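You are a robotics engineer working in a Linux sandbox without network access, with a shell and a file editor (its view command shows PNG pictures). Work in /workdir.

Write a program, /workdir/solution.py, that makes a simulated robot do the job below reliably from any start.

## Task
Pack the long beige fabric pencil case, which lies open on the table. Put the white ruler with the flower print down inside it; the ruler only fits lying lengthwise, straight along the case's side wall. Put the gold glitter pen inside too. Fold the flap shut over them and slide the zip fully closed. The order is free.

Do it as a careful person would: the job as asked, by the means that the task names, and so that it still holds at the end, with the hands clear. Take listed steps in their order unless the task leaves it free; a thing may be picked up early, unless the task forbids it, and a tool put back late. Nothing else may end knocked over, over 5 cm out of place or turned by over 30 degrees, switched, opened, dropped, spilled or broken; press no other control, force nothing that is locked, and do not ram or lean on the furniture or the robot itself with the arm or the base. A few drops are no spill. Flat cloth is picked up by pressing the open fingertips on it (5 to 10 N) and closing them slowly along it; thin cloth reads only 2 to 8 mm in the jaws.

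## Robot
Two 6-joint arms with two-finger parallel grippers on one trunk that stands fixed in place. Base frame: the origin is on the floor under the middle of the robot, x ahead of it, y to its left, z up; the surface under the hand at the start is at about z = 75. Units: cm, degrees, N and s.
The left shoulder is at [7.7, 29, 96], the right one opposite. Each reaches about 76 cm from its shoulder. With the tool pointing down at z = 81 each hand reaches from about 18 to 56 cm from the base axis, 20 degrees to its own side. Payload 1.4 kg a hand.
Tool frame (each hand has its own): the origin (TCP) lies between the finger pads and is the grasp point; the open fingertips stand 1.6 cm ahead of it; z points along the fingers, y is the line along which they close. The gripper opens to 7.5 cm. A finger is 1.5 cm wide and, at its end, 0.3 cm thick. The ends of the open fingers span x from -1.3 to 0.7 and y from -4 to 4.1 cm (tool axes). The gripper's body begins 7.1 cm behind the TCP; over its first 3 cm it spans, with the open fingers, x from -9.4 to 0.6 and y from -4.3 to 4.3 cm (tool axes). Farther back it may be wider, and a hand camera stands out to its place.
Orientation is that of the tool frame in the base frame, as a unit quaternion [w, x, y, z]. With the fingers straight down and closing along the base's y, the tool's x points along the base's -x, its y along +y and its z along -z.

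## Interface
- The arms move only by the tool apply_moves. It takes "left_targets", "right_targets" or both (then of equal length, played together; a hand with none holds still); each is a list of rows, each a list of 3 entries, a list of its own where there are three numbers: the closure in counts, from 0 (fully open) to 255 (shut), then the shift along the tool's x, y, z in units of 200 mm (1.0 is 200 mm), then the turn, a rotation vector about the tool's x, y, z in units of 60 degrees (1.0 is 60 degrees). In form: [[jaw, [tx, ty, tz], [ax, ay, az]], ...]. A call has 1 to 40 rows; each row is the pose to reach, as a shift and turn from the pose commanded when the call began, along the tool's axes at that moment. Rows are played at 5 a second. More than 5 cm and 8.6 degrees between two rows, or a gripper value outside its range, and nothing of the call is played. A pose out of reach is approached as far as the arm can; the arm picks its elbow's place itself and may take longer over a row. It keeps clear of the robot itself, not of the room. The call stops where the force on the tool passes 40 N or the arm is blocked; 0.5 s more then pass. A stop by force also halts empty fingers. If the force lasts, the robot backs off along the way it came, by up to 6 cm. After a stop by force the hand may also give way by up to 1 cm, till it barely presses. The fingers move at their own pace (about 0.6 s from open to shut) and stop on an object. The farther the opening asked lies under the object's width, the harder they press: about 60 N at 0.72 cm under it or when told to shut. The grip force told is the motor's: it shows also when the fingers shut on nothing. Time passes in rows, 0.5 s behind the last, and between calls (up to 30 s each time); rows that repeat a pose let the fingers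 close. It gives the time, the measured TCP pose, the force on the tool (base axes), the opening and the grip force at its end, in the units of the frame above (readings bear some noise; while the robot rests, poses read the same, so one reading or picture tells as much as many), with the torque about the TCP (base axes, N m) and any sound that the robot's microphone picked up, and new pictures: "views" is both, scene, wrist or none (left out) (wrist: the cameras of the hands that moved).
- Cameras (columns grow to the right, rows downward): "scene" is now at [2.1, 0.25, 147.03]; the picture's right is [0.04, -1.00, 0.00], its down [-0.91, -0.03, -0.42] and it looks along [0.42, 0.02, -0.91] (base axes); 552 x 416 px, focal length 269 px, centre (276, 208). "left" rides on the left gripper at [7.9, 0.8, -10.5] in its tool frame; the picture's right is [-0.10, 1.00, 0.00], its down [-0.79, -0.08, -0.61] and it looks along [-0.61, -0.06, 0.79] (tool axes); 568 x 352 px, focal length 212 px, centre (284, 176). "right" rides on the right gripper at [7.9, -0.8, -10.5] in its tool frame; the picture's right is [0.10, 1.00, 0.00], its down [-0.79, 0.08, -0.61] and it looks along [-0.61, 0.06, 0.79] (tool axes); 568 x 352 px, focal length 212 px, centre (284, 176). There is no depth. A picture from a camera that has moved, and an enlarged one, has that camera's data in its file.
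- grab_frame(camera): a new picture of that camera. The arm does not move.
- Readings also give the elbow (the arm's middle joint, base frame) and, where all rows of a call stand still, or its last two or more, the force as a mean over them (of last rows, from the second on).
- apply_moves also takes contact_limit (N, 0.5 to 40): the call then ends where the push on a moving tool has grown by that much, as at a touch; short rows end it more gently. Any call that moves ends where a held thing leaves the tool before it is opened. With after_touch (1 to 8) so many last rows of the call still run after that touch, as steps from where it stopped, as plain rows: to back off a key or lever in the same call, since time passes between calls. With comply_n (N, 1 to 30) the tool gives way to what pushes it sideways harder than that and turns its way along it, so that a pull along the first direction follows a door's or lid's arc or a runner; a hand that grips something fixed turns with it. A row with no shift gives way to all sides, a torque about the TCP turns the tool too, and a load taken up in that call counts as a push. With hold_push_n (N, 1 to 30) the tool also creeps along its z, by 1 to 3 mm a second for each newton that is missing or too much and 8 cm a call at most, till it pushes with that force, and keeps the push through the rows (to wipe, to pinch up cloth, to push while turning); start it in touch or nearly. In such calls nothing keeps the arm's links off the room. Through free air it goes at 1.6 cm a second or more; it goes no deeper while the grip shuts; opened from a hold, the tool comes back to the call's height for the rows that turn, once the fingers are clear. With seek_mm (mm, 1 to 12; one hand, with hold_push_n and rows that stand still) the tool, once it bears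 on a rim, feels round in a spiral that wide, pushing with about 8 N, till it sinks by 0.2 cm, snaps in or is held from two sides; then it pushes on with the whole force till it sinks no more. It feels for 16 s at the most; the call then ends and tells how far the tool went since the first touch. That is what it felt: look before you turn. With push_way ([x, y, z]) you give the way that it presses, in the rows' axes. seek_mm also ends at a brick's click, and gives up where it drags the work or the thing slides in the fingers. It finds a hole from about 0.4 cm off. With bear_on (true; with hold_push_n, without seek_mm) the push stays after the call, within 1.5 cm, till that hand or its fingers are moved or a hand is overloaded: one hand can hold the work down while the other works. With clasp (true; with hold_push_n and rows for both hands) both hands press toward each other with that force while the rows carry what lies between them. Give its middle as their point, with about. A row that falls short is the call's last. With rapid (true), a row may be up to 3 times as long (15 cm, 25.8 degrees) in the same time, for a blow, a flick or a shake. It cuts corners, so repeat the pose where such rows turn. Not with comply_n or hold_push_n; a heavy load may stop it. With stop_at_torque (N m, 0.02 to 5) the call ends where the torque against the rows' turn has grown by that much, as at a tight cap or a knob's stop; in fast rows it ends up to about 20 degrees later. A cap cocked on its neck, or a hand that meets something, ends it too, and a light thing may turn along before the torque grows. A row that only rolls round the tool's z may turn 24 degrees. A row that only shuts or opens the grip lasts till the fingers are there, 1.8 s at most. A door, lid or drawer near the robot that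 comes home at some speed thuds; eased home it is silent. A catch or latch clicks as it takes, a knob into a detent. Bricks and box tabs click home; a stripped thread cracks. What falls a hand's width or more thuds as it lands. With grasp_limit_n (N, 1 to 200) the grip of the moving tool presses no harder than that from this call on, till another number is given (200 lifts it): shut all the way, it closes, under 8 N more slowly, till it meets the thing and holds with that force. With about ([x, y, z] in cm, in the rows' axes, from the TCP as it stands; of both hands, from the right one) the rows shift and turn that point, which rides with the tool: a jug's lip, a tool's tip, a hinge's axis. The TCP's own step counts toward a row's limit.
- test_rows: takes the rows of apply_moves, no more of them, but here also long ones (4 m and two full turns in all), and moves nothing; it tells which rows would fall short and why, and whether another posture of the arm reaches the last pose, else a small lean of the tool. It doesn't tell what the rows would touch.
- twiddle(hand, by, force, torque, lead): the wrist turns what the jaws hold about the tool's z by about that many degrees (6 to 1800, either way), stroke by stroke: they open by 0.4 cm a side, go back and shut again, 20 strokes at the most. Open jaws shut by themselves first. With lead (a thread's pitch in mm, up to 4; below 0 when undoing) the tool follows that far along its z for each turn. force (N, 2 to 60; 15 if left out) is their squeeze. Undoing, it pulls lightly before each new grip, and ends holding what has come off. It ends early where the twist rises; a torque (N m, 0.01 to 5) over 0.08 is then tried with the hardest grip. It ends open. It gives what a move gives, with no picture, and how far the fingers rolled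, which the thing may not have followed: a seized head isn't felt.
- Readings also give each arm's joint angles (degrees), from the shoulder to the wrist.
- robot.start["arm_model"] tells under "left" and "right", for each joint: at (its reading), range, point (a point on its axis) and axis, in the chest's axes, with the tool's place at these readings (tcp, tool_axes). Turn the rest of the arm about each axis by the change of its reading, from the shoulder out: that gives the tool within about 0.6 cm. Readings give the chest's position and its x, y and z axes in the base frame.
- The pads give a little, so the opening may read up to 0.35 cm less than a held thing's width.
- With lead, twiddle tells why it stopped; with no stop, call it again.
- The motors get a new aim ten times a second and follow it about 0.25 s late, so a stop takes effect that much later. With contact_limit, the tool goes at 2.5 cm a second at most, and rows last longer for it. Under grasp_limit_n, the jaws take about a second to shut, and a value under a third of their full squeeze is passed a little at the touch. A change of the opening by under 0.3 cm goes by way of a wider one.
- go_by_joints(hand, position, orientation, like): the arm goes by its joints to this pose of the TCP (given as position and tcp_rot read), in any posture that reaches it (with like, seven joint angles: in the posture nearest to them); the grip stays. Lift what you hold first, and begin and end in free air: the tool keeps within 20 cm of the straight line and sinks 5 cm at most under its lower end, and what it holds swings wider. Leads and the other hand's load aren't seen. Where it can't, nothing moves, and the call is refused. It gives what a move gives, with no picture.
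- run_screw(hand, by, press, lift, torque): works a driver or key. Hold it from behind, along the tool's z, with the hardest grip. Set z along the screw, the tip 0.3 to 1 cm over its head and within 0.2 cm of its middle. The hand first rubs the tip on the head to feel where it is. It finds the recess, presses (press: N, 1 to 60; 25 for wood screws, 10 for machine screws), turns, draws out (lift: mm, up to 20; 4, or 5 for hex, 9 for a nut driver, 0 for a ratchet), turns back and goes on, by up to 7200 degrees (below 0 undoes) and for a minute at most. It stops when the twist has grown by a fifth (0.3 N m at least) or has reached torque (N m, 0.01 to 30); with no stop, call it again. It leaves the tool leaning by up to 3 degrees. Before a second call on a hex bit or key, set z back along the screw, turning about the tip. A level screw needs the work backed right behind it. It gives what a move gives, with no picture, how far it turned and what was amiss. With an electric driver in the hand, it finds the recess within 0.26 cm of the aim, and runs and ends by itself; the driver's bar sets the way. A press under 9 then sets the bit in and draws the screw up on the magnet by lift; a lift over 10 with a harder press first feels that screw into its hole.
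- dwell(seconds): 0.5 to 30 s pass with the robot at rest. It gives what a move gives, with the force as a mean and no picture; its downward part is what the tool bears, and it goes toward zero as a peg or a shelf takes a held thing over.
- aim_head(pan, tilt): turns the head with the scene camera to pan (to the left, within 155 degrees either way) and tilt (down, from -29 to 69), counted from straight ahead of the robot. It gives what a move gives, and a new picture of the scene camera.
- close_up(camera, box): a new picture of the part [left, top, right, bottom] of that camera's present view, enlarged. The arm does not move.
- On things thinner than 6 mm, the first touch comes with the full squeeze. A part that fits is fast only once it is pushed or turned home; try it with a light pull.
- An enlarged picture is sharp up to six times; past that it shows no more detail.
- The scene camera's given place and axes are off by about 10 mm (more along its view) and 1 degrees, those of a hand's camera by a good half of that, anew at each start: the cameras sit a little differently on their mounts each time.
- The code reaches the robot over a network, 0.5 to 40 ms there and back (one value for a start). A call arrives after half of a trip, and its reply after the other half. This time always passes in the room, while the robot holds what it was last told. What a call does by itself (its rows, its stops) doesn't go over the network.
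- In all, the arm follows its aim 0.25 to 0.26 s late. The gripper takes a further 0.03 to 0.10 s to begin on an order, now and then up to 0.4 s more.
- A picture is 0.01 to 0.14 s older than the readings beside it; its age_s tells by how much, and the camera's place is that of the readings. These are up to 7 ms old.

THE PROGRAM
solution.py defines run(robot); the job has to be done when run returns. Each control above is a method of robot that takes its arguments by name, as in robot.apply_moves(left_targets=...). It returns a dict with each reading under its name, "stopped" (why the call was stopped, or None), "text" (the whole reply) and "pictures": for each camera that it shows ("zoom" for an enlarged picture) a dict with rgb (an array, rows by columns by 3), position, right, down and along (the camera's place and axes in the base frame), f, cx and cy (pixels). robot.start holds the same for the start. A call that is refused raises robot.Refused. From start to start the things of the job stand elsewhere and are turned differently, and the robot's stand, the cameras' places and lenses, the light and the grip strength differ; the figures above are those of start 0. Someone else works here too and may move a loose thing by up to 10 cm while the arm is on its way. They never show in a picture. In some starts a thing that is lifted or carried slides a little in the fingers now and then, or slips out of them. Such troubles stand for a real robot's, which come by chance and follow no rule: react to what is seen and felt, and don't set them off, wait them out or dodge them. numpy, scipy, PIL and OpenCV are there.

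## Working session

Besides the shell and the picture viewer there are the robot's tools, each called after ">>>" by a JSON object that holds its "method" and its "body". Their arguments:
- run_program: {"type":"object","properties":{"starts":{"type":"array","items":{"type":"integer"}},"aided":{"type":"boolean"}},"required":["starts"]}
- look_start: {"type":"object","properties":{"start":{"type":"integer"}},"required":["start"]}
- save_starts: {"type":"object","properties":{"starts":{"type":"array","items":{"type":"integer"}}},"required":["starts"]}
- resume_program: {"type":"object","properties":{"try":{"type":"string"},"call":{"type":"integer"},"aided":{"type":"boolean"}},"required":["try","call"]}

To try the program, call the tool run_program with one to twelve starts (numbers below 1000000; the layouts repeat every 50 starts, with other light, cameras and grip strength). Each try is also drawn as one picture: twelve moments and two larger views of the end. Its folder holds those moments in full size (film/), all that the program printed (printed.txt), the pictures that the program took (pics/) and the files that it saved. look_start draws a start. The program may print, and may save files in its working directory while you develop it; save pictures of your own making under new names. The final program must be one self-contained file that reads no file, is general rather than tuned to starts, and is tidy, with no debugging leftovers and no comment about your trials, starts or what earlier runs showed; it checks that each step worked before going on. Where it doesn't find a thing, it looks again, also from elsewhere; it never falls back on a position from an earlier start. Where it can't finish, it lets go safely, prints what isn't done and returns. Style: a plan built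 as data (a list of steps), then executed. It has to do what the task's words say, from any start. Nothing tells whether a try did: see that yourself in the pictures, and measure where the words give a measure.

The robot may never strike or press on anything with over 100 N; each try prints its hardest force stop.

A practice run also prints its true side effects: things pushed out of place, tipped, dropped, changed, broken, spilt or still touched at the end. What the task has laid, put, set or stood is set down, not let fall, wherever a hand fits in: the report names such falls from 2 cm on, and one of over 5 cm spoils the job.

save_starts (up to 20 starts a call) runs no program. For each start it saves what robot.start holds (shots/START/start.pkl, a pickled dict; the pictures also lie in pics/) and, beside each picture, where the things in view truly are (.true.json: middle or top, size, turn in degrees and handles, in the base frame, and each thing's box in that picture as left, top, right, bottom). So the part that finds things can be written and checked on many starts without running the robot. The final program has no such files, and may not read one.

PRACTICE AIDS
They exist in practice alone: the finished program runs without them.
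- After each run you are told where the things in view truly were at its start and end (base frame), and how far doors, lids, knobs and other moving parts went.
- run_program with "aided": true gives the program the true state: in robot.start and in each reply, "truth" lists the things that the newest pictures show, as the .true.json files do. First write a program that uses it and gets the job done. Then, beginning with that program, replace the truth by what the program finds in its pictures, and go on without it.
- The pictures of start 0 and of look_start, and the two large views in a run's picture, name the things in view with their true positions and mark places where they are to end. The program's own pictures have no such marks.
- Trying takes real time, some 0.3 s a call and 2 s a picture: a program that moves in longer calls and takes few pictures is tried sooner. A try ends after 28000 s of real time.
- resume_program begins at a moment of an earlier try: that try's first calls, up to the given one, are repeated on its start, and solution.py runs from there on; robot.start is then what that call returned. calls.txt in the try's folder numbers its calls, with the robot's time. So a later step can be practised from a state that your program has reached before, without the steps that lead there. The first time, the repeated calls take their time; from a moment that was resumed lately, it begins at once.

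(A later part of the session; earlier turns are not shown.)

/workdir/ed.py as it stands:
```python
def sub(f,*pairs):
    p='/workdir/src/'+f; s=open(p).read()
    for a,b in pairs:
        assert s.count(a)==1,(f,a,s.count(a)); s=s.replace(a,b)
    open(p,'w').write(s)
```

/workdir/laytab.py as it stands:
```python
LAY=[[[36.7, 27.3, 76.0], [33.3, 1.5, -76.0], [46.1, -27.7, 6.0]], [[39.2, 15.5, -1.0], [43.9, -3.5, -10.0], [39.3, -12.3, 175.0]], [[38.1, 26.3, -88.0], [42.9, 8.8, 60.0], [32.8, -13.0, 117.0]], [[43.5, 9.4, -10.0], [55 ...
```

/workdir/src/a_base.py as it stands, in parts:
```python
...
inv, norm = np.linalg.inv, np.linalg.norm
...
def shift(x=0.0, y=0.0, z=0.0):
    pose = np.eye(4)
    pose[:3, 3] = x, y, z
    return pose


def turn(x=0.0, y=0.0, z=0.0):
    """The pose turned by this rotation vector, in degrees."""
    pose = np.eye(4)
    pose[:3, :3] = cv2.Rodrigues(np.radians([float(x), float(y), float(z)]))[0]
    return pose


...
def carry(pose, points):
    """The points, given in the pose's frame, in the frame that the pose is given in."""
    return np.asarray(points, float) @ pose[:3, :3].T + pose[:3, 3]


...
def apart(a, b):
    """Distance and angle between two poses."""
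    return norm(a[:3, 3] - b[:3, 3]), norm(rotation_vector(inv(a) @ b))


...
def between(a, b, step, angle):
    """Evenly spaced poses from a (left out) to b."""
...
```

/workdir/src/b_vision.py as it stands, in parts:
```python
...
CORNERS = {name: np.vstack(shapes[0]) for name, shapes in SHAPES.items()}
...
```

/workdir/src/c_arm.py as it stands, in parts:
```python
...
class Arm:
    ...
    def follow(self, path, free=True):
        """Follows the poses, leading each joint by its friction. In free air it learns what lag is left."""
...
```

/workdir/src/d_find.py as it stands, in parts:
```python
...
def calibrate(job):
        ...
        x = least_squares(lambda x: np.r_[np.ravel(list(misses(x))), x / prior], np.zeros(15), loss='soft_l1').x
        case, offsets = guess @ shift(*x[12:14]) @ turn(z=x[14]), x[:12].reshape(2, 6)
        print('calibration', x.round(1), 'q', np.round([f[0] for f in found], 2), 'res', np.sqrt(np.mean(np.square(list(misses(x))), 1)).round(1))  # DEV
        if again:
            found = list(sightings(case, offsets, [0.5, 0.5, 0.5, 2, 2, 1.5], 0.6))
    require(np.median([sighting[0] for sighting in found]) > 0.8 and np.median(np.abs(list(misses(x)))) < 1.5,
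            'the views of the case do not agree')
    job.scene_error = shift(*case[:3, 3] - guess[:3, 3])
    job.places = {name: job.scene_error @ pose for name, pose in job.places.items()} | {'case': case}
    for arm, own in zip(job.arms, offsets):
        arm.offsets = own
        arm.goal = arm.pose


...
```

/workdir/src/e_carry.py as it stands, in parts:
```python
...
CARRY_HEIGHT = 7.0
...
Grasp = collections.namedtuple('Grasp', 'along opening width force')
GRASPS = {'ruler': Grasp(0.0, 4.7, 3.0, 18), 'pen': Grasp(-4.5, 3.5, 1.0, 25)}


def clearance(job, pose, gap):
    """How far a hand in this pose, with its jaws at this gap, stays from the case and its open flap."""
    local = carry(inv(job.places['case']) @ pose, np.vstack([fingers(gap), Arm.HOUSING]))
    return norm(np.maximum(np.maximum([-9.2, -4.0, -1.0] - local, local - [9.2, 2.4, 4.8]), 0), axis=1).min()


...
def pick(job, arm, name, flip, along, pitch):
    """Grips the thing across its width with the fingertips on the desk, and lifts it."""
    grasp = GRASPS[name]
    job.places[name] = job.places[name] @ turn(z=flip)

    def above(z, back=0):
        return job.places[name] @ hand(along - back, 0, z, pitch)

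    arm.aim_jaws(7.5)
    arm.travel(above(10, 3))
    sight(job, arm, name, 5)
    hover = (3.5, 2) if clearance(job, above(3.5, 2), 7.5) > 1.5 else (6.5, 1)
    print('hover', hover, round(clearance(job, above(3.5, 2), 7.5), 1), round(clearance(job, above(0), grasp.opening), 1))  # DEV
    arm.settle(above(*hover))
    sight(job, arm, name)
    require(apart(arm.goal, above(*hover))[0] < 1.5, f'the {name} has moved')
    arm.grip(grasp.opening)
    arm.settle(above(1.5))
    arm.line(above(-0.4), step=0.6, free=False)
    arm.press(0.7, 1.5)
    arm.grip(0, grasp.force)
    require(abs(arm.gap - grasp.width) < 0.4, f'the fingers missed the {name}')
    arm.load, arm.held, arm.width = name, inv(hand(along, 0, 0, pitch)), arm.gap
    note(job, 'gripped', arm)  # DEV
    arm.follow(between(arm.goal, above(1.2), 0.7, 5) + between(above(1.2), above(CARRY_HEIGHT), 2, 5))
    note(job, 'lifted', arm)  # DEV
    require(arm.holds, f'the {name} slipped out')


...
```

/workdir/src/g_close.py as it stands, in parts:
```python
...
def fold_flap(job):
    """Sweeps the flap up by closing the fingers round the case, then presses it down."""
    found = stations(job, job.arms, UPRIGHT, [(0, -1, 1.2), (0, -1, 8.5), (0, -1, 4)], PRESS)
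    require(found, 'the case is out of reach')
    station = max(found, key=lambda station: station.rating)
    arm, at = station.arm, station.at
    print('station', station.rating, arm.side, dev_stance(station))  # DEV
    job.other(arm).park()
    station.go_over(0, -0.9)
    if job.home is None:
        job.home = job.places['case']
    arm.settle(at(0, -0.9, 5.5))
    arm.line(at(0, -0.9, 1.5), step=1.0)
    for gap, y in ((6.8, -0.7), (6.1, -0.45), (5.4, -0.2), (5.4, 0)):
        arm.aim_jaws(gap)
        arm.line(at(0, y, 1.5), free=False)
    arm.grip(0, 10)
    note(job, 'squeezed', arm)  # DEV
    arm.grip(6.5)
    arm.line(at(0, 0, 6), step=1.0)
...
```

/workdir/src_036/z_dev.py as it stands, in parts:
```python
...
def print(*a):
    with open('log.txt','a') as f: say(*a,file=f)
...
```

```bash
cd /workdir && python - <<'E'
import numpy as np
from laytab import LAY
def R(a): a=np.radians(a); return np.array([[np.cos(a),-np.sin(a)],[np.sin(a),np.cos(a)]])
for k,(r,c,p) in enumerate(LAY):
    out=[]
    for t,add,L,W in ((r,90,8.2,1.55),(p,0,7,0.55)):
        P=np.mgrid[-L:L:33j,-W:W:5j].reshape(2,-1).T@R(t[2]+add).T+t[:2]
        Q=(P-c[:2])@R(c[2])
        ring=np.linalg.norm(Q-[11,0],axis=1).min()
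        box=np.linalg.norm(np.maximum(np.maximum([-9.2,-4]-Q,Q-[9.2,2.4]),0),axis=1).min()
        out.append((round(ring,1),round(box,1)))
    if min(min(o[0]-2,o[1]) for o in out)<2.5: print(k,out)
E
cat ed.py; cat build.py
```

```text
3 [(np.float64(20.5), np.float64(6.7)), (np.float64(10.6), np.float64(0.7))]
6 [(np.float64(22.3), np.float64(1.8)), (np.float64(14.0), np.float64(14.2))]
8 [(np.float64(33.6), np.float64(13.8)), (np.float64(0.9), np.float64(1.5))]
9 [(np.float64(16.4), np.float64(0.0)), (np.float64(40.7), np.float64(20.7))]
14 [(np.float64(4.0), np.float64(0.0)), (np.float64(3.9), np.float64(3.1))]
20 [(np.float64(6.2), np.float64(0.0)), (np.float64(40.8), np.float64(25.2))]
41 [(np.float64(19.3), np.float64(5.8)), (np.float64(3.8), np.float64(3.7))]
43 [(np.float64(18.4), np.float64(1.7)), (np.float64(17.5), np.float64(16.0))]
46 [(np.float64(8.9), np.float64(0.0)), (np.float64(10.2), np.float64(8.2))]
49 [(np.float64(29.5), np.float64(9.3)), (np.float64(3.2), np.float64(1.2))]
def sub(f,*pairs):
    p='/workdir/src/'+f; s=open(p).read()
    for a,b in pairs:
        assert s.count(a)==1,(f,a,s.count(a)); s=s.replace(a,b)
    open(p,'w').write(s)
import sys,re,glob
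final='final' in sys.argv
parts=sorted(glob.glob('/workdir/src/[a-y]_*.py'))+([] if final else ['/workdir/src/z_dev.py'])
out=[]
for p in parts:
    s=open(p).read()
    if not p.endswith('a_base.py'): s='\n'.join(l for l in s.split('\n') if not re.match(r'from ([a-y]_\w+ import \*|scipy)',l))
    if final: s='\n'.join(l for l in s.split('\n') if not l.endswith('# DEV'))
    out.append(s.strip('\n'))
open('/workdir/solution.py','w').write('\n\n\n'.join(out)+'\n')
```

```bash
cd /workdir && python - <<'E'
import numpy as np
from laytab import LAY
def R(a): a=np.radians(a); return np.array([[np.cos(a),-np.sin(a)],[np.sin(a),np.cos(a)]])
for k,(r,c,p) in enumerate(LAY):
    out=[]
    for t,add,L,W in ((r,0,8.2,1.55),(p,0,7,0.55)):
        P=np.mgrid[-L:L:33j,-W:W:5j].reshape(2,-1).T@R(t[2]+add).T+t[:2]
        Q=(P-c[:2])@R(c[2])
        ring=np.linalg.norm(Q-[11,0],axis=1).min()
        box=np.linalg.norm(np.maximum(np.maximum([-9.2,-4]-Q,Q-[9.2,2.4]),0),axis=1).min()
        out.append((float(round(ring,1)),float(round(box,1))))
    if min(min(o[0]-2,o[1]) for o in out)<2.5: print(k,out)
E
```

```text
3 [(22.8, 2.2), (10.6, 0.7)]
8 [(39.3, 19.0), (0.9, 1.5)]
9 [(10.7, 1.9), (40.7, 20.7)]
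14 [(10.0, 5.3), (3.9, 3.1)]
15 [(3.5, 3.0), (29.7, 9.2)]
20 [(0.1, 0.5), (40.8, 25.2)]
41 [(24.9, 10.3), (3.8, 3.7)]
45 [(4.3, 4.0), (26.8, 6.7)]
49 [(25.1, 6.7), (3.2, 1.2)]
```

```bash
cd /workdir && grep -n -B4 -A8 "left the tool" runs/041_start428/log.txt | cut -c1-220 | tail -30; grep -l "fold the flap" runs/0[34]*/log.txt runs/0[34]*/printed.txt
```

```text
41-  [188s] in r gap 0.98 miss [0.25 0.17 0.24] | pen in case [-0.42 -0.94  3.6 ] z[1.8 5.5] yaw 0 tilt 14 err(tool) [ 0.48  0.01 -0.58] | case [-0.51 -0.29 -0.12] 3 t0 flap 110.0
42-  [194s] let go r gap 0.37 miss [-0.04 -0.01 -0.28] | pen in case [-0.23  0.38  0.8 ] z[0.3 1.4] yaw -2 tilt 90 RULER tilt 111 | case [-0.51 -0.29 -0.12] 3 t0 flap 110.0
43-station 20.0 left [lean 0 -0 cam -0]
44-  sight case l q 0.97 change [ 0.05 -0.4   0.26] [ 0.33 -0.57  1.67] err [-0.54  0.13 -0.38]
45:   >> stopped in row 1 (left hand): the held thing left the tool; the commanded pose is now the measured one []
46:Trying to fold the flap shut: the left arm stopped short: stopped in row 1 (left hand): the held thing left the tool; the commanded pose is now the measured one
47-survey case [np.float64(1.47), np.float64(0.92), np.float64(1.26)]
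48-survey case [np.float64(1.47), np.float64(0.92), np.float64(1.26), np.float64(1.61), np.float64(1.48), np.float64(1.43)]
49-station 20.0 left [lean 0 -0 cam -0]
50-  sight case l q 0.94 change [ 0.09 -0.05  0.33] [-0.17 -0.67 -1.16] err [-0.33 -0.03 -0.33]
51-  [238s] squeezed l gap 4.70 miss [-0.04 -0.17  0.02] | case [-0.26  0.08 -0.33] 1 t0 flap 27.2 zip 16.0
52-  sight case l q 1.00 change [-0.02 -0.08  0.06] [ 0.01 -0.22  0.47] err [-0.23  0.17 -0.39]
53-  [254s] pressed [-0.11 -0.76  3.36] F [1.1, -0.6, 9.0] l gap 0.00 miss [0. 0. 0.] | case [-0.24  0.17 -0.39] 1 t0 flap -0.0 zip 16.0
54-  sight case l q 1.00 change [0.04 0.09 0.04] [-0.01 -0.26 -0.15] err [-0.27  0.08 -0.43]
runs/031_start167/log.txt
runs/032_start201/log.txt
runs/036_start245/log.txt
runs/036_start249/log.txt
runs/041_start428/log.txt
runs/038_start315/printed.txt
```

```bash
cd /workdir && python - <<'E'
from ed import sub
sub('e_carry.py',
('''GRASPS = {'ruler': Grasp(0.0, 4.7, 3.0, 18), 'pen': Grasp(-4.5, 3.5, 1.0, 25)}
''','''GRASPS = {'ruler': Grasp(0.0, 4.7, 3.0, 18), 'pen': Grasp(-4.5, 3.5, 1.0, 25)}
CASE_BOX, RING_BOX = np.array([[(-9.2, -4.0, -1.0), (9.2, 2.4, 4.8)], [(9.2, -1.9, -1.0), (12.8, 2.1, 3.8)]])
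'''),
('''stays from the case and its open flap."""''','''stays from the case, its open flap and its ring."""'''),
('''    return norm(np.maximum(np.maximum([-9.2, -4.0, -1.0] - local, local - [9.2, 2.4, 4.8]), 0), axis=1).min()
''','''    return min(norm(local - np.clip(local, *box), axis=1).min() for box in (CASE_BOX, RING_BOX))


def clear_of_ring(job, name):
    """The shift along the case that takes the thing out from under the key ring, if it lies there."""
    case, free = job.places['case'], RING_BOX[1, 0] + 1.8
    footprint = np.mgrid[-1:1:17j, -1:1:3j, 0:1].reshape(3, -1).T * CORNERS[name].max(0)
    x, y, _ = carry(inv(case) @ job.places[name], footprint).T
    return shift(*case[:3, 0] * (free - x[(x > 8) & (abs(y) < 3)].min(initial=free)))
'''),
('''    arm.follow(between(arm.goal, above(1.2), 0.7, 5) + between(above(1.2), above(CARRY_HEIGHT), 2, 5))
''','''    low, high = (clear_of_ring(job, name) @ above(z) for z in (1.1, CARRY_HEIGHT))
    print('aside', apart(low, above(1.1))[0].round(1))  # DEV
    arm.follow(between(arm.goal, above(1.1), 0.7, 5) + between(above(1.1), low, 1, 5) + between(low, high, 2, 5))
'''))
sub('g_close.py',('''    if job.home is None:
        job.home = job.places['case']
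''',''))
sub('d_find.py',('''| {'case': case}
''','''| {'case': case}
    job.home = case
'''))
E
python build.py && awk 'length>120' src/[a-h]*.py | grep -v DEV; python - <<'E'
import numpy as np, solution as S
class J: pass
from laytab import LAY
for k,(r,c,p) in enumerate(LAY):
    j=J(); j.places={n:S.shift(t[0],t[1],75)@S.turn(z=t[2]) for n,t in (('ruler',r),('case',c),('pen',p))}
    d=[np.linalg.norm(S.clear_of_ring(j,n)[:3,3]).round(1) for n in ('ruler','pen')]
    if max(d)>0: print(k,d)
E
```

```text
8 [np.float64(0.0), np.float64(4.4)]
20 [np.float64(4.4), np.float64(0.0)]
41 [np.float64(0.0), np.float64(1.8)]
49 [np.float64(0.0), np.float64(2.1)]
```

>>> {"method": "run_program", "body": {"starts": [520,570,508,541,549,515], "aided": true}}

```text
start 520: the program ran to its end; ended at 694 s after 494 calls; force stops 0; side effects: none; picture: runs/042_start520/film.png
truly, at the start (base frame, cm): floral ruler middle [48.3, 28.2, 75.1], turned 105.0 degrees; pencil case top [47.6, 15.6, 75.3], turned 125.0 degrees; glitter pen middle [42.3, -17.8, 75.6], turned -12.0 degrees; pencil case flap middle [50.2, 17.4, 78.9], turned to 110.0 degrees (shut 0.0, open 110.0); key ring middle [41.5, 24.8, 76.9], turned to -0.2 degrees (shut -5.0, open 110.0); pencil case middle [47.6, 15.6, 77.0], turned 125.0 degrees; rubber stamp middle [60.0, 49.0, 78.9], turned -90.0 degrees; zebra bookmark middle [63.3, -12.1, 76.5], turned -90.0 degrees; bird bookmark middle [65.2, -6.5, 76.5], turned -90.0 degrees
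truly, at the end (base frame, cm): pencil case top [45.5, 14.8, 75.3], turned 129.0 degrees; pencil case flap middle [46.4, 15.6, 78.7], turned to -0.0 degrees (shut 0.0, open 110.0); pencil case zip middle [40.1, 21.4, 79.5], slid to 0.0 (shut 0.0, open 16.0); key ring middle [38.7, 23.7, 76.9], turned to 1.1 degrees (shut -5.0, open 110.0); rubber stamp middle [60.0, 49.0, 78.9], turned -90.0 degrees
truly, parts that move: pencil case flap turns from 0 (shut) to 110 (open) degrees: 110 at the start, -0 to 110 on the way, -0 at the end; key ring turns from -5 (shut) to 110 (open) degrees: -0.2 at the start, -0.2 to 8.9 on the way, 1.1 at the end; pencil case zip slides from 0 (shut) to 160 (open) mm: 160 at the start, -0 to 160 on the way, 0 at the end; pen button slides from 0 (shut) to 4 (open) mm: -0 at the start, -0 to -0 on the way, -0 at the end; stapler arm turns from 0 (shut) to 9 (open) degrees: -0 at the start, -0 to -0 on the way, -0 at the end; letter scale tare button slides from 0 (shut) to 2 (open) mm: -0 at the start, -0 to -0 on the way, -0 at the end
[172] pack_pen: the pen is not where it was
[320] close_zip: the right arm stopped short: stopped in row 9 (right hand): the arm was blocked (hand on something o
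[376] close_zip: the right arm stopped short: stopped in row 6 (right hand): the held thing left the tool; the comman
[458] close_zip: the fingers missed the slider
[544] close_zip: the right arm stopped short: stopped in row 2 (right hand): the held thing left the tool; the comman
[600] close_zip: the right arm stopped short: stopped in row 9 (right hand): the arm was blocked (hand on something o

start 570: the program ran to its end; ended at 560 s after 404 calls; force stops 0; side effects: none; picture: runs/042_start570/film.png
truly, at the start (base frame, cm): floral ruler middle [48.3, 28.2, 75.1], turned 105.0 degrees; pencil case top [47.6, 15.6, 75.3], turned 125.0 degrees; glitter pen middle [42.3, -17.8, 75.6], turned -12.0 degrees; pencil case flap middle [50.2, 17.4, 78.9], turned to 110.0 degrees (shut 0.0, open 110.0); pencil case middle [47.6, 15.6, 77.0], turned 125.0 degrees; key ring middle [41.5, 24.8, 76.9], turned to -0.2 degrees (shut -5.0, open 110.0); rubber stamp middle [60.0, 49.0, 78.9], turned -90.0 degrees; zebra bookmark middle [63.3, -12.2, 76.5], turned -90.0 degrees; bird bookmark middle [65.2, -6.6, 76.5], turned -90.0 degrees
truly, at the end (base frame, cm): pencil case top [45.5, 14.8, 75.3], turned 136.0 degrees; pencil case flap middle [46.4, 15.7, 78.7], turned to -0.0 degrees (shut 0.0, open 110.0); pencil case zip middle [39.4, 20.6, 79.5], slid to 0.0 (shut 0.0, open 16.0); key ring middle [37.7, 22.8, 77.0], turned to 3.1 degrees (shut -5.0, open 110.0); rubber stamp middle [60.0, 49.0, 78.9], turned -90.0 degrees; stapler arm middle [60.5, 63.8, 79.1], turned to -0.0 degrees (shut 0.0, open 9.0)
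truly, parts that move: pencil case flap turns from 0 (shut) to 110 (open) degrees: 110 at the start, -0 to 110 on the way, -0 at the end; key ring turns from -5 (shut) to 110 (open) degrees: -0.2 at the start, -0.2 to 9.4 on the way, 3.1 at the end; pencil case zip slides from 0 (shut) to 160 (open) mm: 160 at the start, -0 to 160 on the way, 0 at the end; pen button slides from 0 (shut) to 4 (open) mm: -0 at the start, -0 to -0 on the way, -0 at the end; stapler arm turns from 0 (shut) to 9 (open) degrees: -0 at the start, -0 to -0 on the way, -0 at the end; letter scale tare button slides from 0 (shut) to 2 (open) mm: -0 at the start, -0 to -0 on the way, -0 at the end
[225] pack_pen: the pen slipped out
[338] close_zip: the right arm stopped short: stopped in row 9 (right hand): the arm was blocked (hand on something o
[396] close_zip: the fingers missed the slider

start 508: the program ran to its end; ended at 363 s after 250 calls; force stops 0; side effects: none; picture: runs/042_start508/film.png
truly, at the start (base frame, cm): floral ruler middle [47.4, 17.9, 75.1], turned -98.0 degrees; pencil case top [33.4, -10.2, 75.3], turned -98.0 degrees; glitter pen middle [32.3, -27.9, 75.6], turned -99.0 degrees; pencil case flap middle [30.2, -9.8, 78.9], turned to 110.0 degrees (shut 0.0, open 110.0); pencil case zip middle [34.5, -2.7, 79.5], slid to 16.0 (shut 0.0, open 16.0); key ring middle [31.5, -21.1, 76.9], turned to -0.2 degrees (shut -5.0, open 110.0); pencil case middle [33.4, -10.2, 77.0], turned -98.0 degrees; zebra bookmark middle [58.3, -22.2, 76.5], turned -90.0 degrees; bird bookmark middle [60.2, -16.6, 76.5], turned -90.0 degrees; wrapped craft mat middle [58.1, -33.9, 75.1], turned -91.0 degrees; wrapped notebook middle [62.4, -20.1, 75.8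], turned -90.0 degrees; pencil middle [64.2, -28.4, 75.4], turned -180.0 degrees; bear sticky note pack middle [57.6, -43.0, 75.2], turned -90.0 degrees; glue tape roller middle [64.8, -33.3, 75.7], turned -90.0 degrees; heart corner bookmark middle [68.1, -23.6, 76.6], turned -90.0 degrees; metal feather bookmark middle [69.6, -17.4, 76.6], turned -90.0 degrees
truly, at the end (base frame, cm): pencil case top [32.9, -10.4, 75.3], turned -98.0 degrees; pencil case flap middle [31.7, -10.2, 78.7], turned to -0.0 degrees (shut 0.0, open 110.0); pencil case zip middle [31.7, -18.7, 79.5], slid to 0.0 (shut 0.0, open 16.0); key ring middle [30.9, -21.5, 77.1], turned to 6.6 degrees (shut -5.0, open 110.0); bear sticky note pack middle [57.6, -43.0, 75.2], turned -90.0 degrees; clear sticky note pack middle [56.7, -63.0, 75.2], turned -90.0 degrees; cat index tab pack middle [59.6, -50.7, 75.2], turned -89.0 degrees
truly, parts that move: pencil case flap turns from 0 (shut) to 110 (open) degrees: 110 at the start, -0 to 110 on the way, -0 at the end; pencil case zip slides from 0 (shut) to 160 (open) mm: 160 at the start, -0 to 160 on the way, 0 at the end; key ring turns from -5 (shut) to 110 (open) degrees: -0.2 at the start, -0.3 to 10.8 on the way, 6.6 at the end; stapler arm turns from 0 (shut) to 9 (open) degrees: -0 at the start, -0 to -0 on the way, -0 at the end; pen button slides from 0 (shut) to 4 (open) mm: -0 at the start, -0 to -0 on the way, -0 at the end; letter scale tare button slides from 0 (shut) to 2 (open) mm: -0 at the start, -0 to -0 on the way, -0 at the end

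start 541: the program ran to its end; ended at 577 s after 422 calls; force stops 0; side effects: none; picture: runs/042_start541/film.png
truly, at the start (base frame, cm): floral ruler middle [37.5, 15.3, 75.1], turned -34.0 degrees; pencil case top [55.0, 5.0, 75.3], turned -90.0 degrees; glitter pen middle [45.6, -11.4, 75.6], turned 25.0 degrees; pencil case flap middle [51.8, 5.0, 78.9], turned to 110.0 degrees (shut 0.0, open 110.0); key ring middle [54.6, -6.1, 76.9], turned to -0.2 degrees (shut -5.0, open 110.0); pencil case middle [55.0, 5.0, 77.0], turned -90.0 degrees; zebra bookmark middle [68.3, -12.1, 76.5], turned -90.0 degrees; bird bookmark middle [70.2, -6.5, 76.5], turned -90.0 degrees; wrapped craft mat middle [68.1, -23.9, 75.1], turned -91.0 degrees
truly, at the end (base frame, cm): pencil case top [55.3, 3.3, 75.3], turned -83.0 degrees; pencil case flap middle [54.1, 3.1, 78.7], turned to -0.0 degrees (shut 0.0, open 110.0); pencil case zip middle [56.4, -5.1, 79.5], slid to 0.0 (shut 0.0, open 16.0)
truly, parts that move: pencil case flap turns from 0 (shut) to 110 (open) degrees: 110 at the start, -0 to 110 on the way, -0 at the end; key ring turns from -5 (shut) to 110 (open) degrees: -0.2 at the start, -5 to -0.2 on the way, -5 at the end; pencil case zip slides from 0 (shut) to 160 (open) mm: 160 at the start, -0 to 160 on the way, 0 at the end; pen button slides from 0 (shut) to 4 (open) mm: -0 at the start, -0 to -0 on the way, -0 at the end
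[96] pack_ruler: the left arm stopped short: stopped in row 8 (left hand): the held thing left the tool; the commande
[280] close_zip: the fingers missed the slider
[398] close_zip: the fingers missed the slider
[463] close_zip: the fingers missed the slider

start 549: the program ran to its end; ended at 370 s after 243 calls; force stops 0; side effects: none; picture: runs/042_start549/film.png
truly, at the start (base frame, cm): floral ruler middle [44.7, 23.2, 75.1], turned -174.0 degrees; pencil case top [35.7, 2.3, 75.3], turned -91.0 degrees; glitter pen middle [34.2, -14.6, 75.6], turned 116.0 degrees; pencil case flap middle [32.5, 2.4, 78.9], turned to 110.0 degrees (shut 0.0, open 110.0); pencil case zip middle [35.9, 9.9, 79.5], slid to 16.0 (shut 0.0, open 16.0); key ring middle [35.1, -8.8, 76.9], turned to -0.2 degrees (shut -5.0, open 110.0); pencil case middle [35.7, 2.3, 77.0], turned -91.0 degrees; bird bookmark middle [60.2, -16.6, 76.5], turned -90.0 degrees; zebra bookmark middle [58.3, -22.2, 76.5], turned -90.0 degrees; rubber stamp middle [55.0, 39.0, 78.9], turned -90.0 degrees; tape dispenser middle [66.0, 6.5, 78.6], turned -4.0 degrees; wrapped notebook middle [62.4, -20.1, 75.8], turned -90.0 degrees
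truly, at the end (base frame, cm): pencil case top [35.6, 2.2, 75.3], turned -93.0 degrees; pencil case flap middle [34.4, 2.3, 78.7], turned to -0.0 degrees (shut 0.0, open 110.0); pencil case zip middle [35.2, -6.2, 79.5], slid to 0.0 (shut 0.0, open 16.0); bear sticky note pack middle [57.6, -43.0, 75.2], turned -90.0 degrees; clear sticky note pack middle [56.7, -63.0, 75.2], turned -90.0 degrees; cat index tab pack middle [59.6, -50.7, 75.2], turned -89.0 degrees
truly, parts that move: pencil case flap turns from 0 (shut) to 110 (open) degrees: 110 at the start, -0 to 110 on the way, -0 at the end; pencil case zip slides from 0 (shut) to 160 (open) mm: 160 at the start, -0 to 160 on the way, 0 at the end; key ring turns from -5 (shut) to 110 (open) degrees: -0.2 at the start, -3.5 to -0.2 on the way, -3.5 at the end; stapler arm turns from 0 (shut) to 9 (open) degrees: -0 at the start, -0 to -0 on the way, -0 at the end; pen button slides from 0 (shut) to 4 (open) mm: -0 at the start, -0 to -0 on the way, -0 at the end; letter scale tare button slides from 0 (shut) to 2 (open) mm: -0 at the start, -0 to -0 on the way, -0 at the end

start 515: the program ran to its end; ended at 474 s after 309 calls; force stops 0; side effects: none; picture: runs/042_start515/film.png
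truly, at the start (base frame, cm): floral ruler middle [41.2, 23.9, 75.1], turned 176.0 degrees; pencil case top [45.7, 3.6, 75.3], turned 91.0 degrees; glitter pen middle [44.5, -18.4, 75.6], turned 27.0 degrees; pencil case flap middle [48.9, 3.7, 78.9], turned to 110.0 degrees (shut 0.0, open 110.0); pencil case middle [45.7, 3.6, 77.0], turned 91.0 degrees; rubber stamp middle [55.0, 44.0, 78.9], turned -90.0 degrees; stapler arm middle [55.5, 58.8, 79.1], turned to -0.0 degrees (shut 0.0, open 9.0); key ring middle [45.8, 14.7, 76.9], turned to -0.2 degrees (shut -5.0, open 110.0); stapler middle [55.5, 59.0, 76.6], turned -84.0 degrees; zebra bookmark middle [58.3, -17.2, 76.5], turned -90.0 degrees; bird bookmark middle [60.2, -11.6, 76.5], turned -90.0 degrees
truly, at the end (base frame, cm): floral ruler middle [45.5, 3.7, 75.4], turned 0.0 degrees; pencil case top [46.0, 3.9, 75.3], turned 90.0 degrees; pencil case flap middle [47.2, 3.9, 78.7], turned to -0.0 degrees (shut 0.0, open 110.0); pencil case zip middle [45.8, 12.3, 79.5], slid to 0.0 (shut 0.0, open 16.0); clear sticky note pack middle [56.7, -58.0, 75.2], turned -90.0 degrees; bear sticky note pack middle [57.6, -38.0, 75.2], turned -90.0 degrees; cat index tab pack middle [59.6, -45.7, 75.2], turned -89.0 degrees
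truly, parts that move: pencil case flap turns from 0 (shut) to 110 (open) degrees: 110 at the start, -0 to 110 on the way, -0 at the end; stapler arm turns from 0 (shut) to 9 (open) degrees: -0 at the start, -0 to -0 on the way, -0 at the end; key ring turns from -5 (shut) to 110 (open) degrees: -0.2 at the start, -5 to -0.2 on the way, -5 at the end; pencil case zip slides from 0 (shut) to 160 (open) mm: 160 at the start, -0 to 160 on the way, 0 at the end; pen button slides from 0 (shut) to 4 (open) mm: -0 at the start, -0 to -0 on the way, -0 at the end; letter scale tare button slides from 0 (shut) to 2 (open) mm: -0 at the start, -0 to -0 on the way, -0 at the end
```

```bash
cd /workdir && sed -n '/^flap/,$p' runs/042_start520/log.txt | grep -v "^survey\|expected\|sight case" | cut -c1-230; echo; sed -n '/^flap/,$p' runs/042_start570/log.txt | grep -v "^survey\|expected\|sight case" | cut -c1-230 | head -30
```

```text
flap True True True
  slider -7.15 true -7.45 sign 0.102 5.562
stretch -7.2 0.5 hold 7.6 room 2.3 left 14 [lean 10 -0 cam -0] holder 0 [lean -0 56 cam -180]
   >> stopped in row 9 (right hand): the arm was blocked (hand on something outside); the commanded pose is now the measured one []
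Trying to close the zip: the right arm stopped short: stopped in row 9 (right hand): the arm was blocked (hand on something outside); the commanded pose is now the measured one
  slider -7.25 true -7.45 sign 0.095 3.903
stretch -7.3 0.5 hold 7.6 room 3.2 right -7 [lean 0 24 cam -0] holder 15 [lean 15 -29 cam 21]
  [355s] held [7.96 0.08 3.53] F [1.4, -0.6, 15.2] l gap 0.00 miss [0. 0. 0.] | case [-1.45 -0.07 -0.02] -2 t0 flap -0.0 zip 16.0
  [374s] pinched [-7.29 -0.07  3.98] from 4.08 r gap 0.46 miss [0.08 0.01 0.18] | case [-1.68 -0.16 -0.05] -0 t0 flap -0.0 zip 16.0
      holder [7.7  0.13 3.5 ] F [ 0.9  0.7 14.1] drawer F [-1.8 -1.3  1.9]
   >> stopped in row 6 (right hand): the held thing left the tool; the commanded pose is now the measured one []
Trying to close the zip: the right arm stopped short: stopped in row 6 (right hand): the held thing left the tool; the commanded pose is now the measured one
  slider -7.50 true -5.64 sign 0.049 1.550
  slider -7.50 true -5.64 sign 0.073 1.148
  slider -6.95 true -5.64 sign 0.119 2.277
stretch -7.0 0.5 hold 7.6 room 3.2 right -6 [lean 0 24 cam -0] holder 15 [lean 15 -29 cam 21]
  [440s] held [ 8.02 -0.1   3.49] F [-3.8, -0.6, 13.0] l gap 0.01 miss [0. 0. 0.] | case [-1.38 -0.07 -0.05] -2 t0 flap -0.0 zip 14.19
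  [458s] pinched [-6.9   0.19  4.03] from 4.55 r gap 0.00 miss [-0.17 -0.1  -0.24] | case [-1.68 -0.16 -0.06] -1 t0 flap -0.0 zip 14.19
      holder [ 7.69 -0.2   3.5 ] F [-3.2  0.  13.1] drawer F [-5.7 -4.8  0.5]
Trying to close the zip: the fingers missed the slider
  slider -7.50 true -5.64 sign 0.039 1.380
  slider -7.25 true -5.64 sign 0.064 1.119
  slider -6.70 true -5.64 sign 0.065 1.597
stretch -6.7 0.5 hold 7.6 room 3.2 right -7 [lean 0 24 cam -0] holder 15 [lean 15 -29 cam 21]
  [522s] held [ 8.06 -0.18  3.48] F [2.2, -0.7, 14.1] l gap 0.00 miss [0. 0. 0.] | case [-1.38 -0.13 -0.08] -1 t0 flap -0.0 zip 14.19
  [539s] pinched [-6.76 -0.11  3.85] from 4.00 r gap 0.55 miss [0.12 0.04 0.13] | case [-1.73 -0.09 -0.1 ] -1 t0 flap -0.0 zip 14.19
      holder [ 7.71 -0.06  3.45] F [ 0.  -0.9 13.8] drawer F [-2.6 -1.6  1.8]
  [541s] drawn -4.3 [-2.9  -0.14  3.98] F [6.2, 2.9, 1.4] r gap 0.50 miss [0. 0. 0.] | case [-1.66 -0.16 -0.1 ] -1 t0 flap -0.0 zip 10.72
  [543s] drawn -1.9 [-0.85 -0.08  4.02] F [0.5, -1.6, 0.2] r gap 0.47 miss [0. 0. 0.] | case [-1.66 -0.16 -0.1 ] -1 t0 flap -0.0 zip 8.71
   >> stopped in row 2 (right hand): the held thing left the tool; the commanded pose is now the measured one []
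Trying to close the zip: the right arm stopped short: stopped in row 2 (right hand): the held thing left the tool; the commanded pose is now the measured one
  slider 1.05 true 0.94 sign 0.039 2.089
  slider 1.05 true 0.94 sign 0.086 3.556
stretch 1.0 9.0 hold -7.6 room 2.3 left 20 [lean 0 -0 cam -0] holder 7 [lean -34 45 cam 25]
   >> stopped in row 9 (right hand): the arm was blocked (hand on something outside); the commanded pose is now the measured one []
Trying to close the zip: the right arm stopped short: stopped in row 9 (right hand): the arm was blocked (hand on something outside); the commanded pose is now the measured one
  slider 1.10 true 0.94 sign 0.097 4.952
stretch 1.1 9.0 hold -7.6 room 2.6 left 15 [lean 10 -0 cam -0] holder 3 [lean -34 45 cam 51]
  [639s] held [-7.35  0.41  3.28] F [-4.1, -1.8, 16.6] r gap 0.02 miss [0. 0. 0.] | case [-1.28 -0.23  0.15] -1 t0 flap 0.4 zip 7.61
  [656s] pinched [0.98 0.01 3.81] from 3.65 l gap 0.45 miss [ 0.06 -0.09  0.03] | case [-1.13 -0.29 -0.03] -1 t0 flap -0.0 zip 7.61
      holder [-7.1   0.38  3.09] F [-2.3 -1.8 14.8] drawer F [-0.7  0.2  1.9]
  [658s] drawn 3.7 [ 2.85 -0.15  3.81] F [5.0, -4.5, 0.7] l gap 0.45 miss [0. 0. 0.] | case [-1.13 -0.29 -0.03] -1 t0 flap -0.0 zip 6.15
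  [661s] drawn 6.3 [ 5.09 -0.17  3.83] F [4.9, -6.5, -0.2] l gap 0.46 miss [0. 0. 0.] | case [-0.99 -0.27 -0.03] -1 t0 flap -0.0 zip 3.99
  [663s] drawn 9.0 [ 7.42 -0.17  3.83] F [5.8, -5.9, -0.2] l gap 0.46 miss [0. 0. 0.] | case [-0.91 -0.34 -0.03] -1 t0 flap -0.0 zip 1.74
  [665s] drawn 9.0 [ 9.34 -0.15  3.77] F [5.1, -6.5, 0.9] l gap 0.45 miss [0. 0. 0.] | case [-0.91 -0.34 -0.03] -1 t0 flap -0.0 zip -0.0
      holder [-7.    0.37  3.11] F [-2.4 -1.6 14.8] drawer F [ 5.1 -6.5  0.9]
  [678s] zipped l gap 7.49 miss [-0.15  0.22 -0.23] flap -0.0 zip 0.0
  slider 8.50 true 8.55 sign 0.177 9.224
The ruler and the pen are in the case, and its zip is closed.

flap True True True
  slider -7.15 true -7.45 sign 0.115 5.283
stretch -7.2 0.5 hold 7.6 room 2.3 left 14 [lean 10 -0 cam -0] holder 0 [lean -0 56 cam -180]
   >> stopped in row 9 (right hand): the arm was blocked (hand on something outside); the commanded pose is now the measured one []
Trying to close the zip: the right arm stopped short: stopped in row 9 (right hand): the arm was blocked (hand on something outside); the commanded pose is now the measured one
  slider -7.10 true -7.45 sign 0.099 3.696
stretch -7.1 0.5 hold 7.6 room 3.2 right -4 [lean 0 24 cam -0] holder 15 [lean 15 -29 cam 21]
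  [378s] held [8.01 0.06 3.5 ] F [1.4, -0.4, 14.4] l gap 0.01 miss [0. 0. 0.] | case [-1.31 -0.16 -0.06] -1 t0 flap -0.0 zip 16.0
  [396s] pinched [-7.26 -0.31  4.49] from 4.54 r gap 0.00 miss [0.33 0.1  0.22] | case [-1.49  0.01  0.02] 0 t0 flap -0.0 zip 16.0
      holder [7.84 0.37 3.56] F [ 1.4  0.5 14.3] drawer F [2.2 1.  1.9]
Trying to close the zip: the fingers missed the slider
  slider -7.00 true -7.44 sign 0.095 3.885
stretch -7.0 0.5 hold 7.6 room 3.2 right -4 [lean 0 24 cam -0] holder 15 [lean 15 -29 cam 21]
  [440s] held [ 8.   -0.07  3.52] F [1.2, 0.0, 14.1] l gap 0.00 miss [0. 0. 0.] | case [-1.39 -0.23 -0.05] 0 t0 flap -0.0 zip 15.99
  [459s] pinched [-7.1  -0.23  3.96] from 4.12 r gap 0.51 miss [0.24 0.09 0.11] | case [-1.49  0.05  0.08] -0 t0 flap -0.0 zip 15.99
      holder [7.8  0.29 3.64] F [ 1.4  0.2 14.8] drawer F [0.7 0.8 2.5]
  [461s] drawn -4.5 [-3.55 -0.2   4.06] F [6.6, 3.6, 3.1] r gap 0.51 miss [0. 0. 0.] | case [-1.42 -0.02  0.08] 1 t0 flap -0.0 zip 12.78
  [462s] drawn -2.0 [-1.17 -0.12  4.15] F [5.7, 2.9, 1.0] r gap 0.53 miss [0. 0. 0.] | case [-1.42 -0.02  0.08] 1 t0 flap -0.0 zip 10.4
  [464s] drawn 0.5 [ 1.33 -0.04  4.25] F [5.4, 3.0, -0.2] r gap 0.53 miss [0. 0. 0.] | case [-1.42 -0.02  0.08] 1 t0 flap -0.0 zip 7.93
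      holder [7.85 0.32 3.65] F [-0.3  0.5 14.4] drawer F [ 5.4  3.  -0.2]
  [478s] zipped r gap 7.49 miss [ 0.81 -0.51  0.35] flap -0.0 zip 7.83
  slider 0.90 true 0.72 sign 0.074 2.993
stretch 0.9 9.0 hold -7.6 room 2.2 left 20 [lean 0 -0 cam -0] holder 7 [lean -34 45 cam 25]
  [509s] held [-7.23  0.63  3.22] F [-1.6, -1.3, 14.7] r gap 0.00 miss [0. 0. 0.] | case [-1.4   0.03  0.03] 0 t0 flap -0.0 zip 7.83
  [522s] pinched [ 0.88 -0.06  3.94] from 3.81 l gap 0.46 miss [0.06 0.02 0.  ] | case [-1.15 -0.21  0.09] -0 t0 flap -0.0 zip 7.83
      holder [-6.96  0.43  3.28] F [-0.5  0.1 14.5] drawer F [ 1.4 -0.4  1. ]
  [524s] drawn 3.6 [ 3.14 -0.23  3.99] F [8.1, -5.8, 0.0] l gap 0.46 miss [0. 0. 0.] | case [-1.15 -0.21  0.09] -0 t0 flap -0.0 zip 5.88
  [527s] drawn 6.3 [ 5.72 -0.21  3.97] F [7.7, -6.3, -0.1] l gap 0.46 miss [0. 0. 0.] | case [-1.08 -0.29  0.09] -0 t0 flap -0.0 zip 3.4
  [529s] drawn 9.0 [ 7.85 -0.2   3.95] F [4.6, -5.1, -0.1] l gap 0.46 miss [0. 0. 0.] | case [-1.01 -0.22  0.09] -0 t0 flap -0.0 zip 1.36
  [531s] drawn 9.0 [ 9.4  -0.17  3.95] F [7.9, -6.7, 0.5] l gap 0.46 miss [0. 0. 0.] | case [-0.94 -0.29  0.09] -0 t0 flap -0.0 zip -0.0
```

```bash
cd /workdir && sed -n '/^flap/,$p' runs/042_start541/log.txt | grep -v "^survey\|expected" | cut -c1-230; grep -B6 -A3 "left the tool" runs/042_start541/log.txt | head -20 | cut -c1-230
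```

```text
flap True True True
  sight case l q 0.92 change [-0.33  0.1  -0.02] [0.06 0.46 0.13] err [-0.69  0.   -0.15]
  slider -7.15 true -7.45 sign 0.183 9.886
stretch -7.2 0.5 hold 7.6 room 3.2 left -1 [lean -20 0 cam -0] holder 15 [lean 29 -15 cam -137]
  sight case r q 0.92 change [0.91 0.84 0.32] [-0.02  0.32  0.81] err [-1.6  -0.82 -0.48]
  [262s] held [ 7.36 -0.39  3.27] F [4.0, 1.2, 14.9] r gap 0.00 miss [0. 0. 0.] | case [-1.6  -0.82 -0.47] 1 t0 flap -0.0 zip 16.0
  sight case l q 1.00 change [-0.62 -0.94 -0.1 ] [ 0.05 -0.12 -0.72] err [-1.08  0.11 -0.37]
  [280s] pinched [-7.1   0.23  4.37] from 3.92 l gap 0.00 miss [ 0.23 -0.07  0.32] | case [-0.98  0.21 -0.37] 2 t0 flap 0.0 zip 15.56
      holder [8.02 0.57 3.35] F [-3.1 -1.  14.2] drawer F [ 2.2 -0.4 -0.4]
Trying to close the zip: the fingers missed the slider
  sight case r q 0.98 change [0.09 0.8  0.71] [ 0.06  0.73 -0.81] err [-0.89 -0.81 -0.72]
  slider -6.85 true -7.01 sign 0.229 12.249
stretch -6.9 0.5 hold 7.6 room 3.2 left -4 [lean -30 0 cam -0] holder 18 [lean 14 -14 cam -140]
  sight case r q 0.97 change [ 0.52 -0.02  0.04] [-0.03  0.34 -0.04] err [-1.4  -0.78 -0.76]
  [319s] held [ 7.75 -0.8   2.86] F [2.4, 0.1, 12.7] r gap 0.01 miss [0. 0. 0.] | case [-1.39 -0.78 -0.75] 1 t0 flap -0.0 zip 15.56
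  sight case l q 0.99 change [-0.55 -0.88 -0.56] [ 0.01 -0.07 -0.91] err [-0.84  0.09 -0.19]
  [335s] pinched [-6.95  0.16  4.22] from 4.13 l gap 0.44 miss [ 0.16  0.03 -0.04] | case [-0.85  0.19 -0.19] 1 t0 flap -0.0 zip 15.56
      holder [8.33 0.19 3.42] F [ 3.   1.4 12.1] drawer F [-1.2  0.   0.1]
  [337s] drawn -4.4 [-6.2   0.16  4.24] F [-2.7, 10.3, 0.8] l gap 0.44 miss [0. 0. 0.] | case [-0.75  0.19 -0.19] 1 t0 flap -0.0 zip 15.21
  [339s] drawn -2.0 [-4.36  0.18  4.21] F [-3.4, 7.1, 2.8] l gap 0.45 miss [0. 0. 0.] | case [-0.65  0.19 -0.19] 1 t0 flap -0.0 zip 13.47
  [341s] drawn 0.5 [-1.73  0.16  4.19] F [-6.9, 4.7, 1.3] l gap 0.44 miss [0. 0. 0.] | case [-0.55  0.2  -0.19] 1 t0 flap -0.0 zip 10.86
      holder [8.51 0.14 3.47] F [ 2.5  1.1 13.4] drawer F [-6.9  4.7  1.3]
  [355s] zipped l gap 7.50 miss [-0.31  0.19 -0.04] flap -0.0 zip 10.65
  sight case r q 0.97 change [0.36 0.91 0.57] [0.11 0.6  0.12] err [-0.92 -0.8  -0.77]
  slider -1.90 true -2.10 sign 0.124 6.538
stretch -1.9 9.0 hold -7.6 room 3.9 right -16 [lean 41 -16 cam 13] holder 15 [lean -29 -15 cam -96]
  sight case l q 0.99 change [-0.21 -0.95 -0.55] [ 0.06  0.52 -0.61] err [-0.72  0.14 -0.21]
  [381s] held [-7.63 -0.41  3.31] F [-2.8, 0.4, 15.8] l gap 0.01 miss [0. 0. 0.] | case [-0.7   0.14 -0.21] 1 t0 flap -0.0 zip 10.65
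  sight case r q 0.98 change [-0.86  1.1   0.5 ] [-0.02  0.18  0.75] err [ 0.24 -0.96 -0.7 ]
  [398s] pinched [-2.1  -0.75  3.94] from 4.23 r gap 0.00 miss [-0.82  0.12 -0.14] | case [ 0.24 -0.76 -0.7 ] 2 t0 flap -0.0 zip 10.65
      holder [-6.76 -1.33  2.79] F [-1.1  0.2 15.4] drawer F [-1.6 -2.5  4.2]
Trying to close the zip: the fingers missed the slider
  sight case r q 0.97 change [0.08 0.73 0.76] [ 0.08  0.76 -0.94] err [-0.94 -0.7  -0.77]
  slider -1.90 true -2.07 sign 0.099 5.643
stretch -1.9 9.0 hold -7.6 room 3.9 right -16 [lean 41 -16 cam 13] holder 15 [lean -29 -15 cam -96]
  sight case l q 0.98 change [-0.42 -0.85 -0.55] [ 0.03  0.52 -0.35] err [-0.52  0.15 -0.21]
  [446s] held [-7.82 -0.68  2.95] F [1.4, -0.4, 15.8] l gap 0.02 miss [0. 0. 0.] | case [-0.5   0.15 -0.2 ] 1 t0 flap -0.0 zip 10.62
  sight case r q 0.98 change [-0.69  1.05  0.46] [0.09 0.14 0.4 ] err [ 0.18 -0.9  -0.66]
  [463s] pinched [-2.13  0.15  4.36] from 4.21 r gap 0.00 miss [0.07 0.12 0.29] | case [ 0.18 -0.71 -0.66] 1 t0 flap -0.0 zip 10.62
      holder [-7.1  -1.55  2.47] F [-0.5  0.3 15.9] drawer F [-4.9 -3.1  1. ]
Trying to close the zip: the fingers missed the slider
  sight case r q 0.96 change [0.44 0.85 0.78] [ 0.08  0.58 -0.83] err [-1.03 -0.79 -0.79]
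  slider -1.95 true -2.07 sign 0.152 8.955
stretch -2.0 9.0 hold -7.6 room 2.3 right -16 [lean 30 -8 cam -175] holder 18 [lean -14 -14 cam -59]
  sight case l q 0.93 change [-0.21 -1.36 -0.27] [ 0.04 -0.14 -1.38] err [-0.81  0.55 -0.51]
  [512s] held [-7.57 -0.5   3.02] F [-0.5, 0.5, 14.8] l gap 0.00 miss [0. 0. 0.] | case [-0.82  0.55 -0.51] 2 t0 flap -0.0 zip 10.62
  sight case r q 0.98 change [-0.28  1.78  0.16] [-0.08  0.04  0.99] err [-0.56 -1.23 -0.67]
  [529s] pinched [-2.01 -0.32  4.77] from 4.47 r gap 0.42 miss [-0.3  0.1  0.3] | case [-0.53 -0.82 -0.67] 4 t0 flap -0.0 zip 10.66
      holder [-7.25 -2.08  2.84] F [ 0.1 -0.7 14. ] drawer F [-8.7 -3.9  0.5]
  [531s] drawn 0.8 [ 1.12 -0.27  4.83] F [11.6, 6.0, 0.0] r gap 0.42 miss [0. 0. 0.] | case [-0.53 -0.82 -0.67] 4 t0 flap -0.0 zip 7.93
  [533s] drawn 3.5 [ 3.81 -0.28  4.77] F [13.2, 5.5, 0.0] r gap 0.42 miss [0. 0. 0.] | case [-0.53 -0.82 -0.67] 3 t0 flap -0.0 zip 5.36
  [535s] drawn 6.2 [ 6.68 -0.32  4.7 ] F [4.4, 2.6, -0.9] r gap 0.42 miss [0. 0. 0.] | case [-0.53 -0.82 -0.67] 3 t0 flap -0.0 zip 2.63
  [537s] drawn 9.0 [ 9.34 -0.33  4.64] F [-0.6, 1.4, 0.2] r gap 0.42 miss [0. 0. 0.] | case [-0.42 -0.73 -0.67] 3 t0 flap -0.0 zip 0.08
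  [538s] drawn 9.0 [ 9.79 -0.36  4.57] F [-0.2, 5.6, -0.7] r gap 0.44 miss [0. 0. 0.] | case [-0.42 -0.73 -0.67] 3 t0 flap -0.0 zip -0.0
      holder [-7.16 -2.02  2.83] F [-0.5  0.5 14. ] drawer F [-0.2  5.6 -0.7]
  [551s] zipped r gap 7.52 miss [ 0.05 -0.03 -0.07] flap -0.0 zip 0.0
  sight case r q 0.95 change [ 0.64 -0.11  0.08] [0.2  0.33 2.56] err [-1.11 -0.67 -0.76]
  slider 8.65 true 8.55 sign 0.028 1.865
  sight case l q 0.92 change [-0.44 -0.82 -0.66] [ 0.14  0.27 -1.22] err [-0.67  0.14 -0.1 ]
  slider 8.20 true 8.55 sign 0.040 1.752
The ruler and the pen are in the case, and its zip is closed.
  sight ruler l q 1.00 change [ 0.43 -0.16 -0.01] [ 0.01  0.07 -2.07] err [0.36 0.29 0.01]
hover (3.5, 2) 10.3 8.9
  sight ruler l q 0.99 change [-0.08 -0.1  -0.05] [ 0.01  0.06 -0.04] err [0.44 0.4  0.06]
  [91s] gripped l gap 3.00 miss [-0.4   0.16  0.66] | ruler in case [-10.5 -17.9   0.1] z[0.  0.2] yaw -34 tilt 0 err(tool) [-0.47  0.43 -0.26] | case [-0.83  0.01 -0.  ] 2 t0 flap 110.0 zip 16.0
aside 0.0
  [93s] lifted l gap 3.00 miss [0.04 0.02 0.02] | ruler in case [-10.3 -17.5   7.3] z[7.1 7.4] yaw -34 tilt 1 err(tool) [-0.4   0.41 -0.24] | case [-0.83  0.01 -0.  ] 2 t0 flap 110.0 zip 16.0
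   >> stopped in row 8 (left hand): the held thing left the tool; the commanded pose is now the measured one []
Trying to put the ruler into the case: the left arm stopped short: stopped in row 8 (left hand): the held thing left the tool; the commanded pose is now the measured one
    ruler at [36.6  9.7 75.1] in case [ -4.7 -18.4   0.1] z[0.  0.2] yaw 69 tilt 180
    pen at [ 45.6 -11.4  75.6] in case [16.4 -9.4  0.6] z[0.  1.2] yaw -65 tilt 0
survey case [np.float64(1.69), np.float64(1.52), np.float64(1.52)]
--
  sight ruler l q 0.99 change [ 0.13 -0.    0.01] [0.01 0.22 0.18] err [-0.31  0.29  0.11]
  [131s] gripped l gap 3.03 miss [0.   0.08 0.68] | ruler in case [ -4.9 -18.3   0.1] z[0.  0.2] yaw 70 tilt 180 err(tool) [ 0.26  0.44 -0.18] | case [-0.84  0.03 -0.  ] -0 t0 flap 110.0 zip 16.0
aside 0.0
  [133s] lifted l gap 3.03 miss [-0.12  0.05 -0.19] | ruler in case [ -4.9 -18.4   6.9] z[6.7 7. ] yaw 70 tilt 180 err(tool) [ 0.25  0.47 -0.1 ] | case [-0.84  0.03 -0.  ] -0 t0 flap 110.0 zip 16.0
  load l q 0.98 change [-0.01 -0.    0.06] [-0.    0.35  0.05] err [-0.26  0.19  0.52]
  [139s] met l gap 3.03 miss [ 0.01  0.04 -0.02] | ruler in case [ -1.7 -18.1   8.7] z[ 5.3 12.2] yaw -67 tilt 122 err(tool) [ 0.15  0.21 -0.49] | case [-0.84  0.03 -0.  ] -0 t0 flap 110.0 zip 16.0
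   >> stopped in row 2 (left hand): the held thing left the tool; the commanded pose is now the measured one []
  [143s] taken r gap 0.12 miss [-0. -0. -0.] | ruler in case [ -1.5 -18.2   8.6] z[ 5.  12.1] yaw -66 tilt 120 err(tool) [ 0.49 -0.38  0.14] | case [-0.84  0.03 -0.  ] -0 t0 flap 110.0 zip 16.0
```

```bash
cd /workdir && sed -n '/^flap/,$p' runs/042_start570/log.txt | head -8 | cut -c1-200; awk '$2>315 && $2<345' runs/042_start570/calls.txt; ls runs/042_start570/film runs/042_start520/film; grep -c "was blocked" runs/04[012]*/log.txt | grep -v ":0"
```

```text
flap True True True
  sight case l q 0.98 change [-0.35  0.31 -0.14] [-0.02 -0.11 -0.33] err [-0.91 -0.46 -0.16]
  slider -7.15 true -7.45 sign 0.115 5.283
   expected -7.45
stretch -7.2 0.5 hold 7.6 room 2.3 left 14 [lean 10 -0 cam -0] holder 0 [lean -0 56 cam -180]
  sight case r q 1.00 change [ 0.45  0.19 -0.2 ] [ 0.01 -0.33  0.15] err [-1.35 -0.65  0.05]
   >> stopped in row 9 (right hand): the arm was blocked (hand on something outside); the commanded pose is now the measured one []
Trying to close the zip: the right arm stopped short: stopped in row 9 (right hand): the arm was blocked (hand on something outside); the commanded pose is now the measured one
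242 321.4 s apply_moves
243 327.6 s apply_moves
244 327.6 s grab_frame
245 328.0 s test_rows
246 332.1 s apply_moves
247 333.2 s apply_moves
248 334.5 s apply_moves
249 335.3 s apply_moves
250 338.1 s apply_moves
251 338.2 s test_rows
252 339.2 s dwell
253 340.0 s apply_moves
254 341.3 s apply_moves
255 342.9 s apply_moves
256 343.6 s apply_moves
runs/042_start520/film:
00_0s.png
01_33s.png
02_64s.png
03_112s.png
04_139s.png
05_195s.png
06_251s.png
07_351s.png
08_415s.png
09_560s.png
10_643s.png
11_694s.png

runs/042_start570/film:
00_0s.png
01_29s.png
02_63s.png
03_102s.png
04_134s.png
05_170s.png
06_216s.png
07_262s.png
08_328s.png
09_411s.png
10_493s.png
11_560s.png
runs/040_start370/log.txt:4
runs/040_start386/log.txt:2
runs/042_start520/log.txt:4
runs/042_start570/log.txt:2
```

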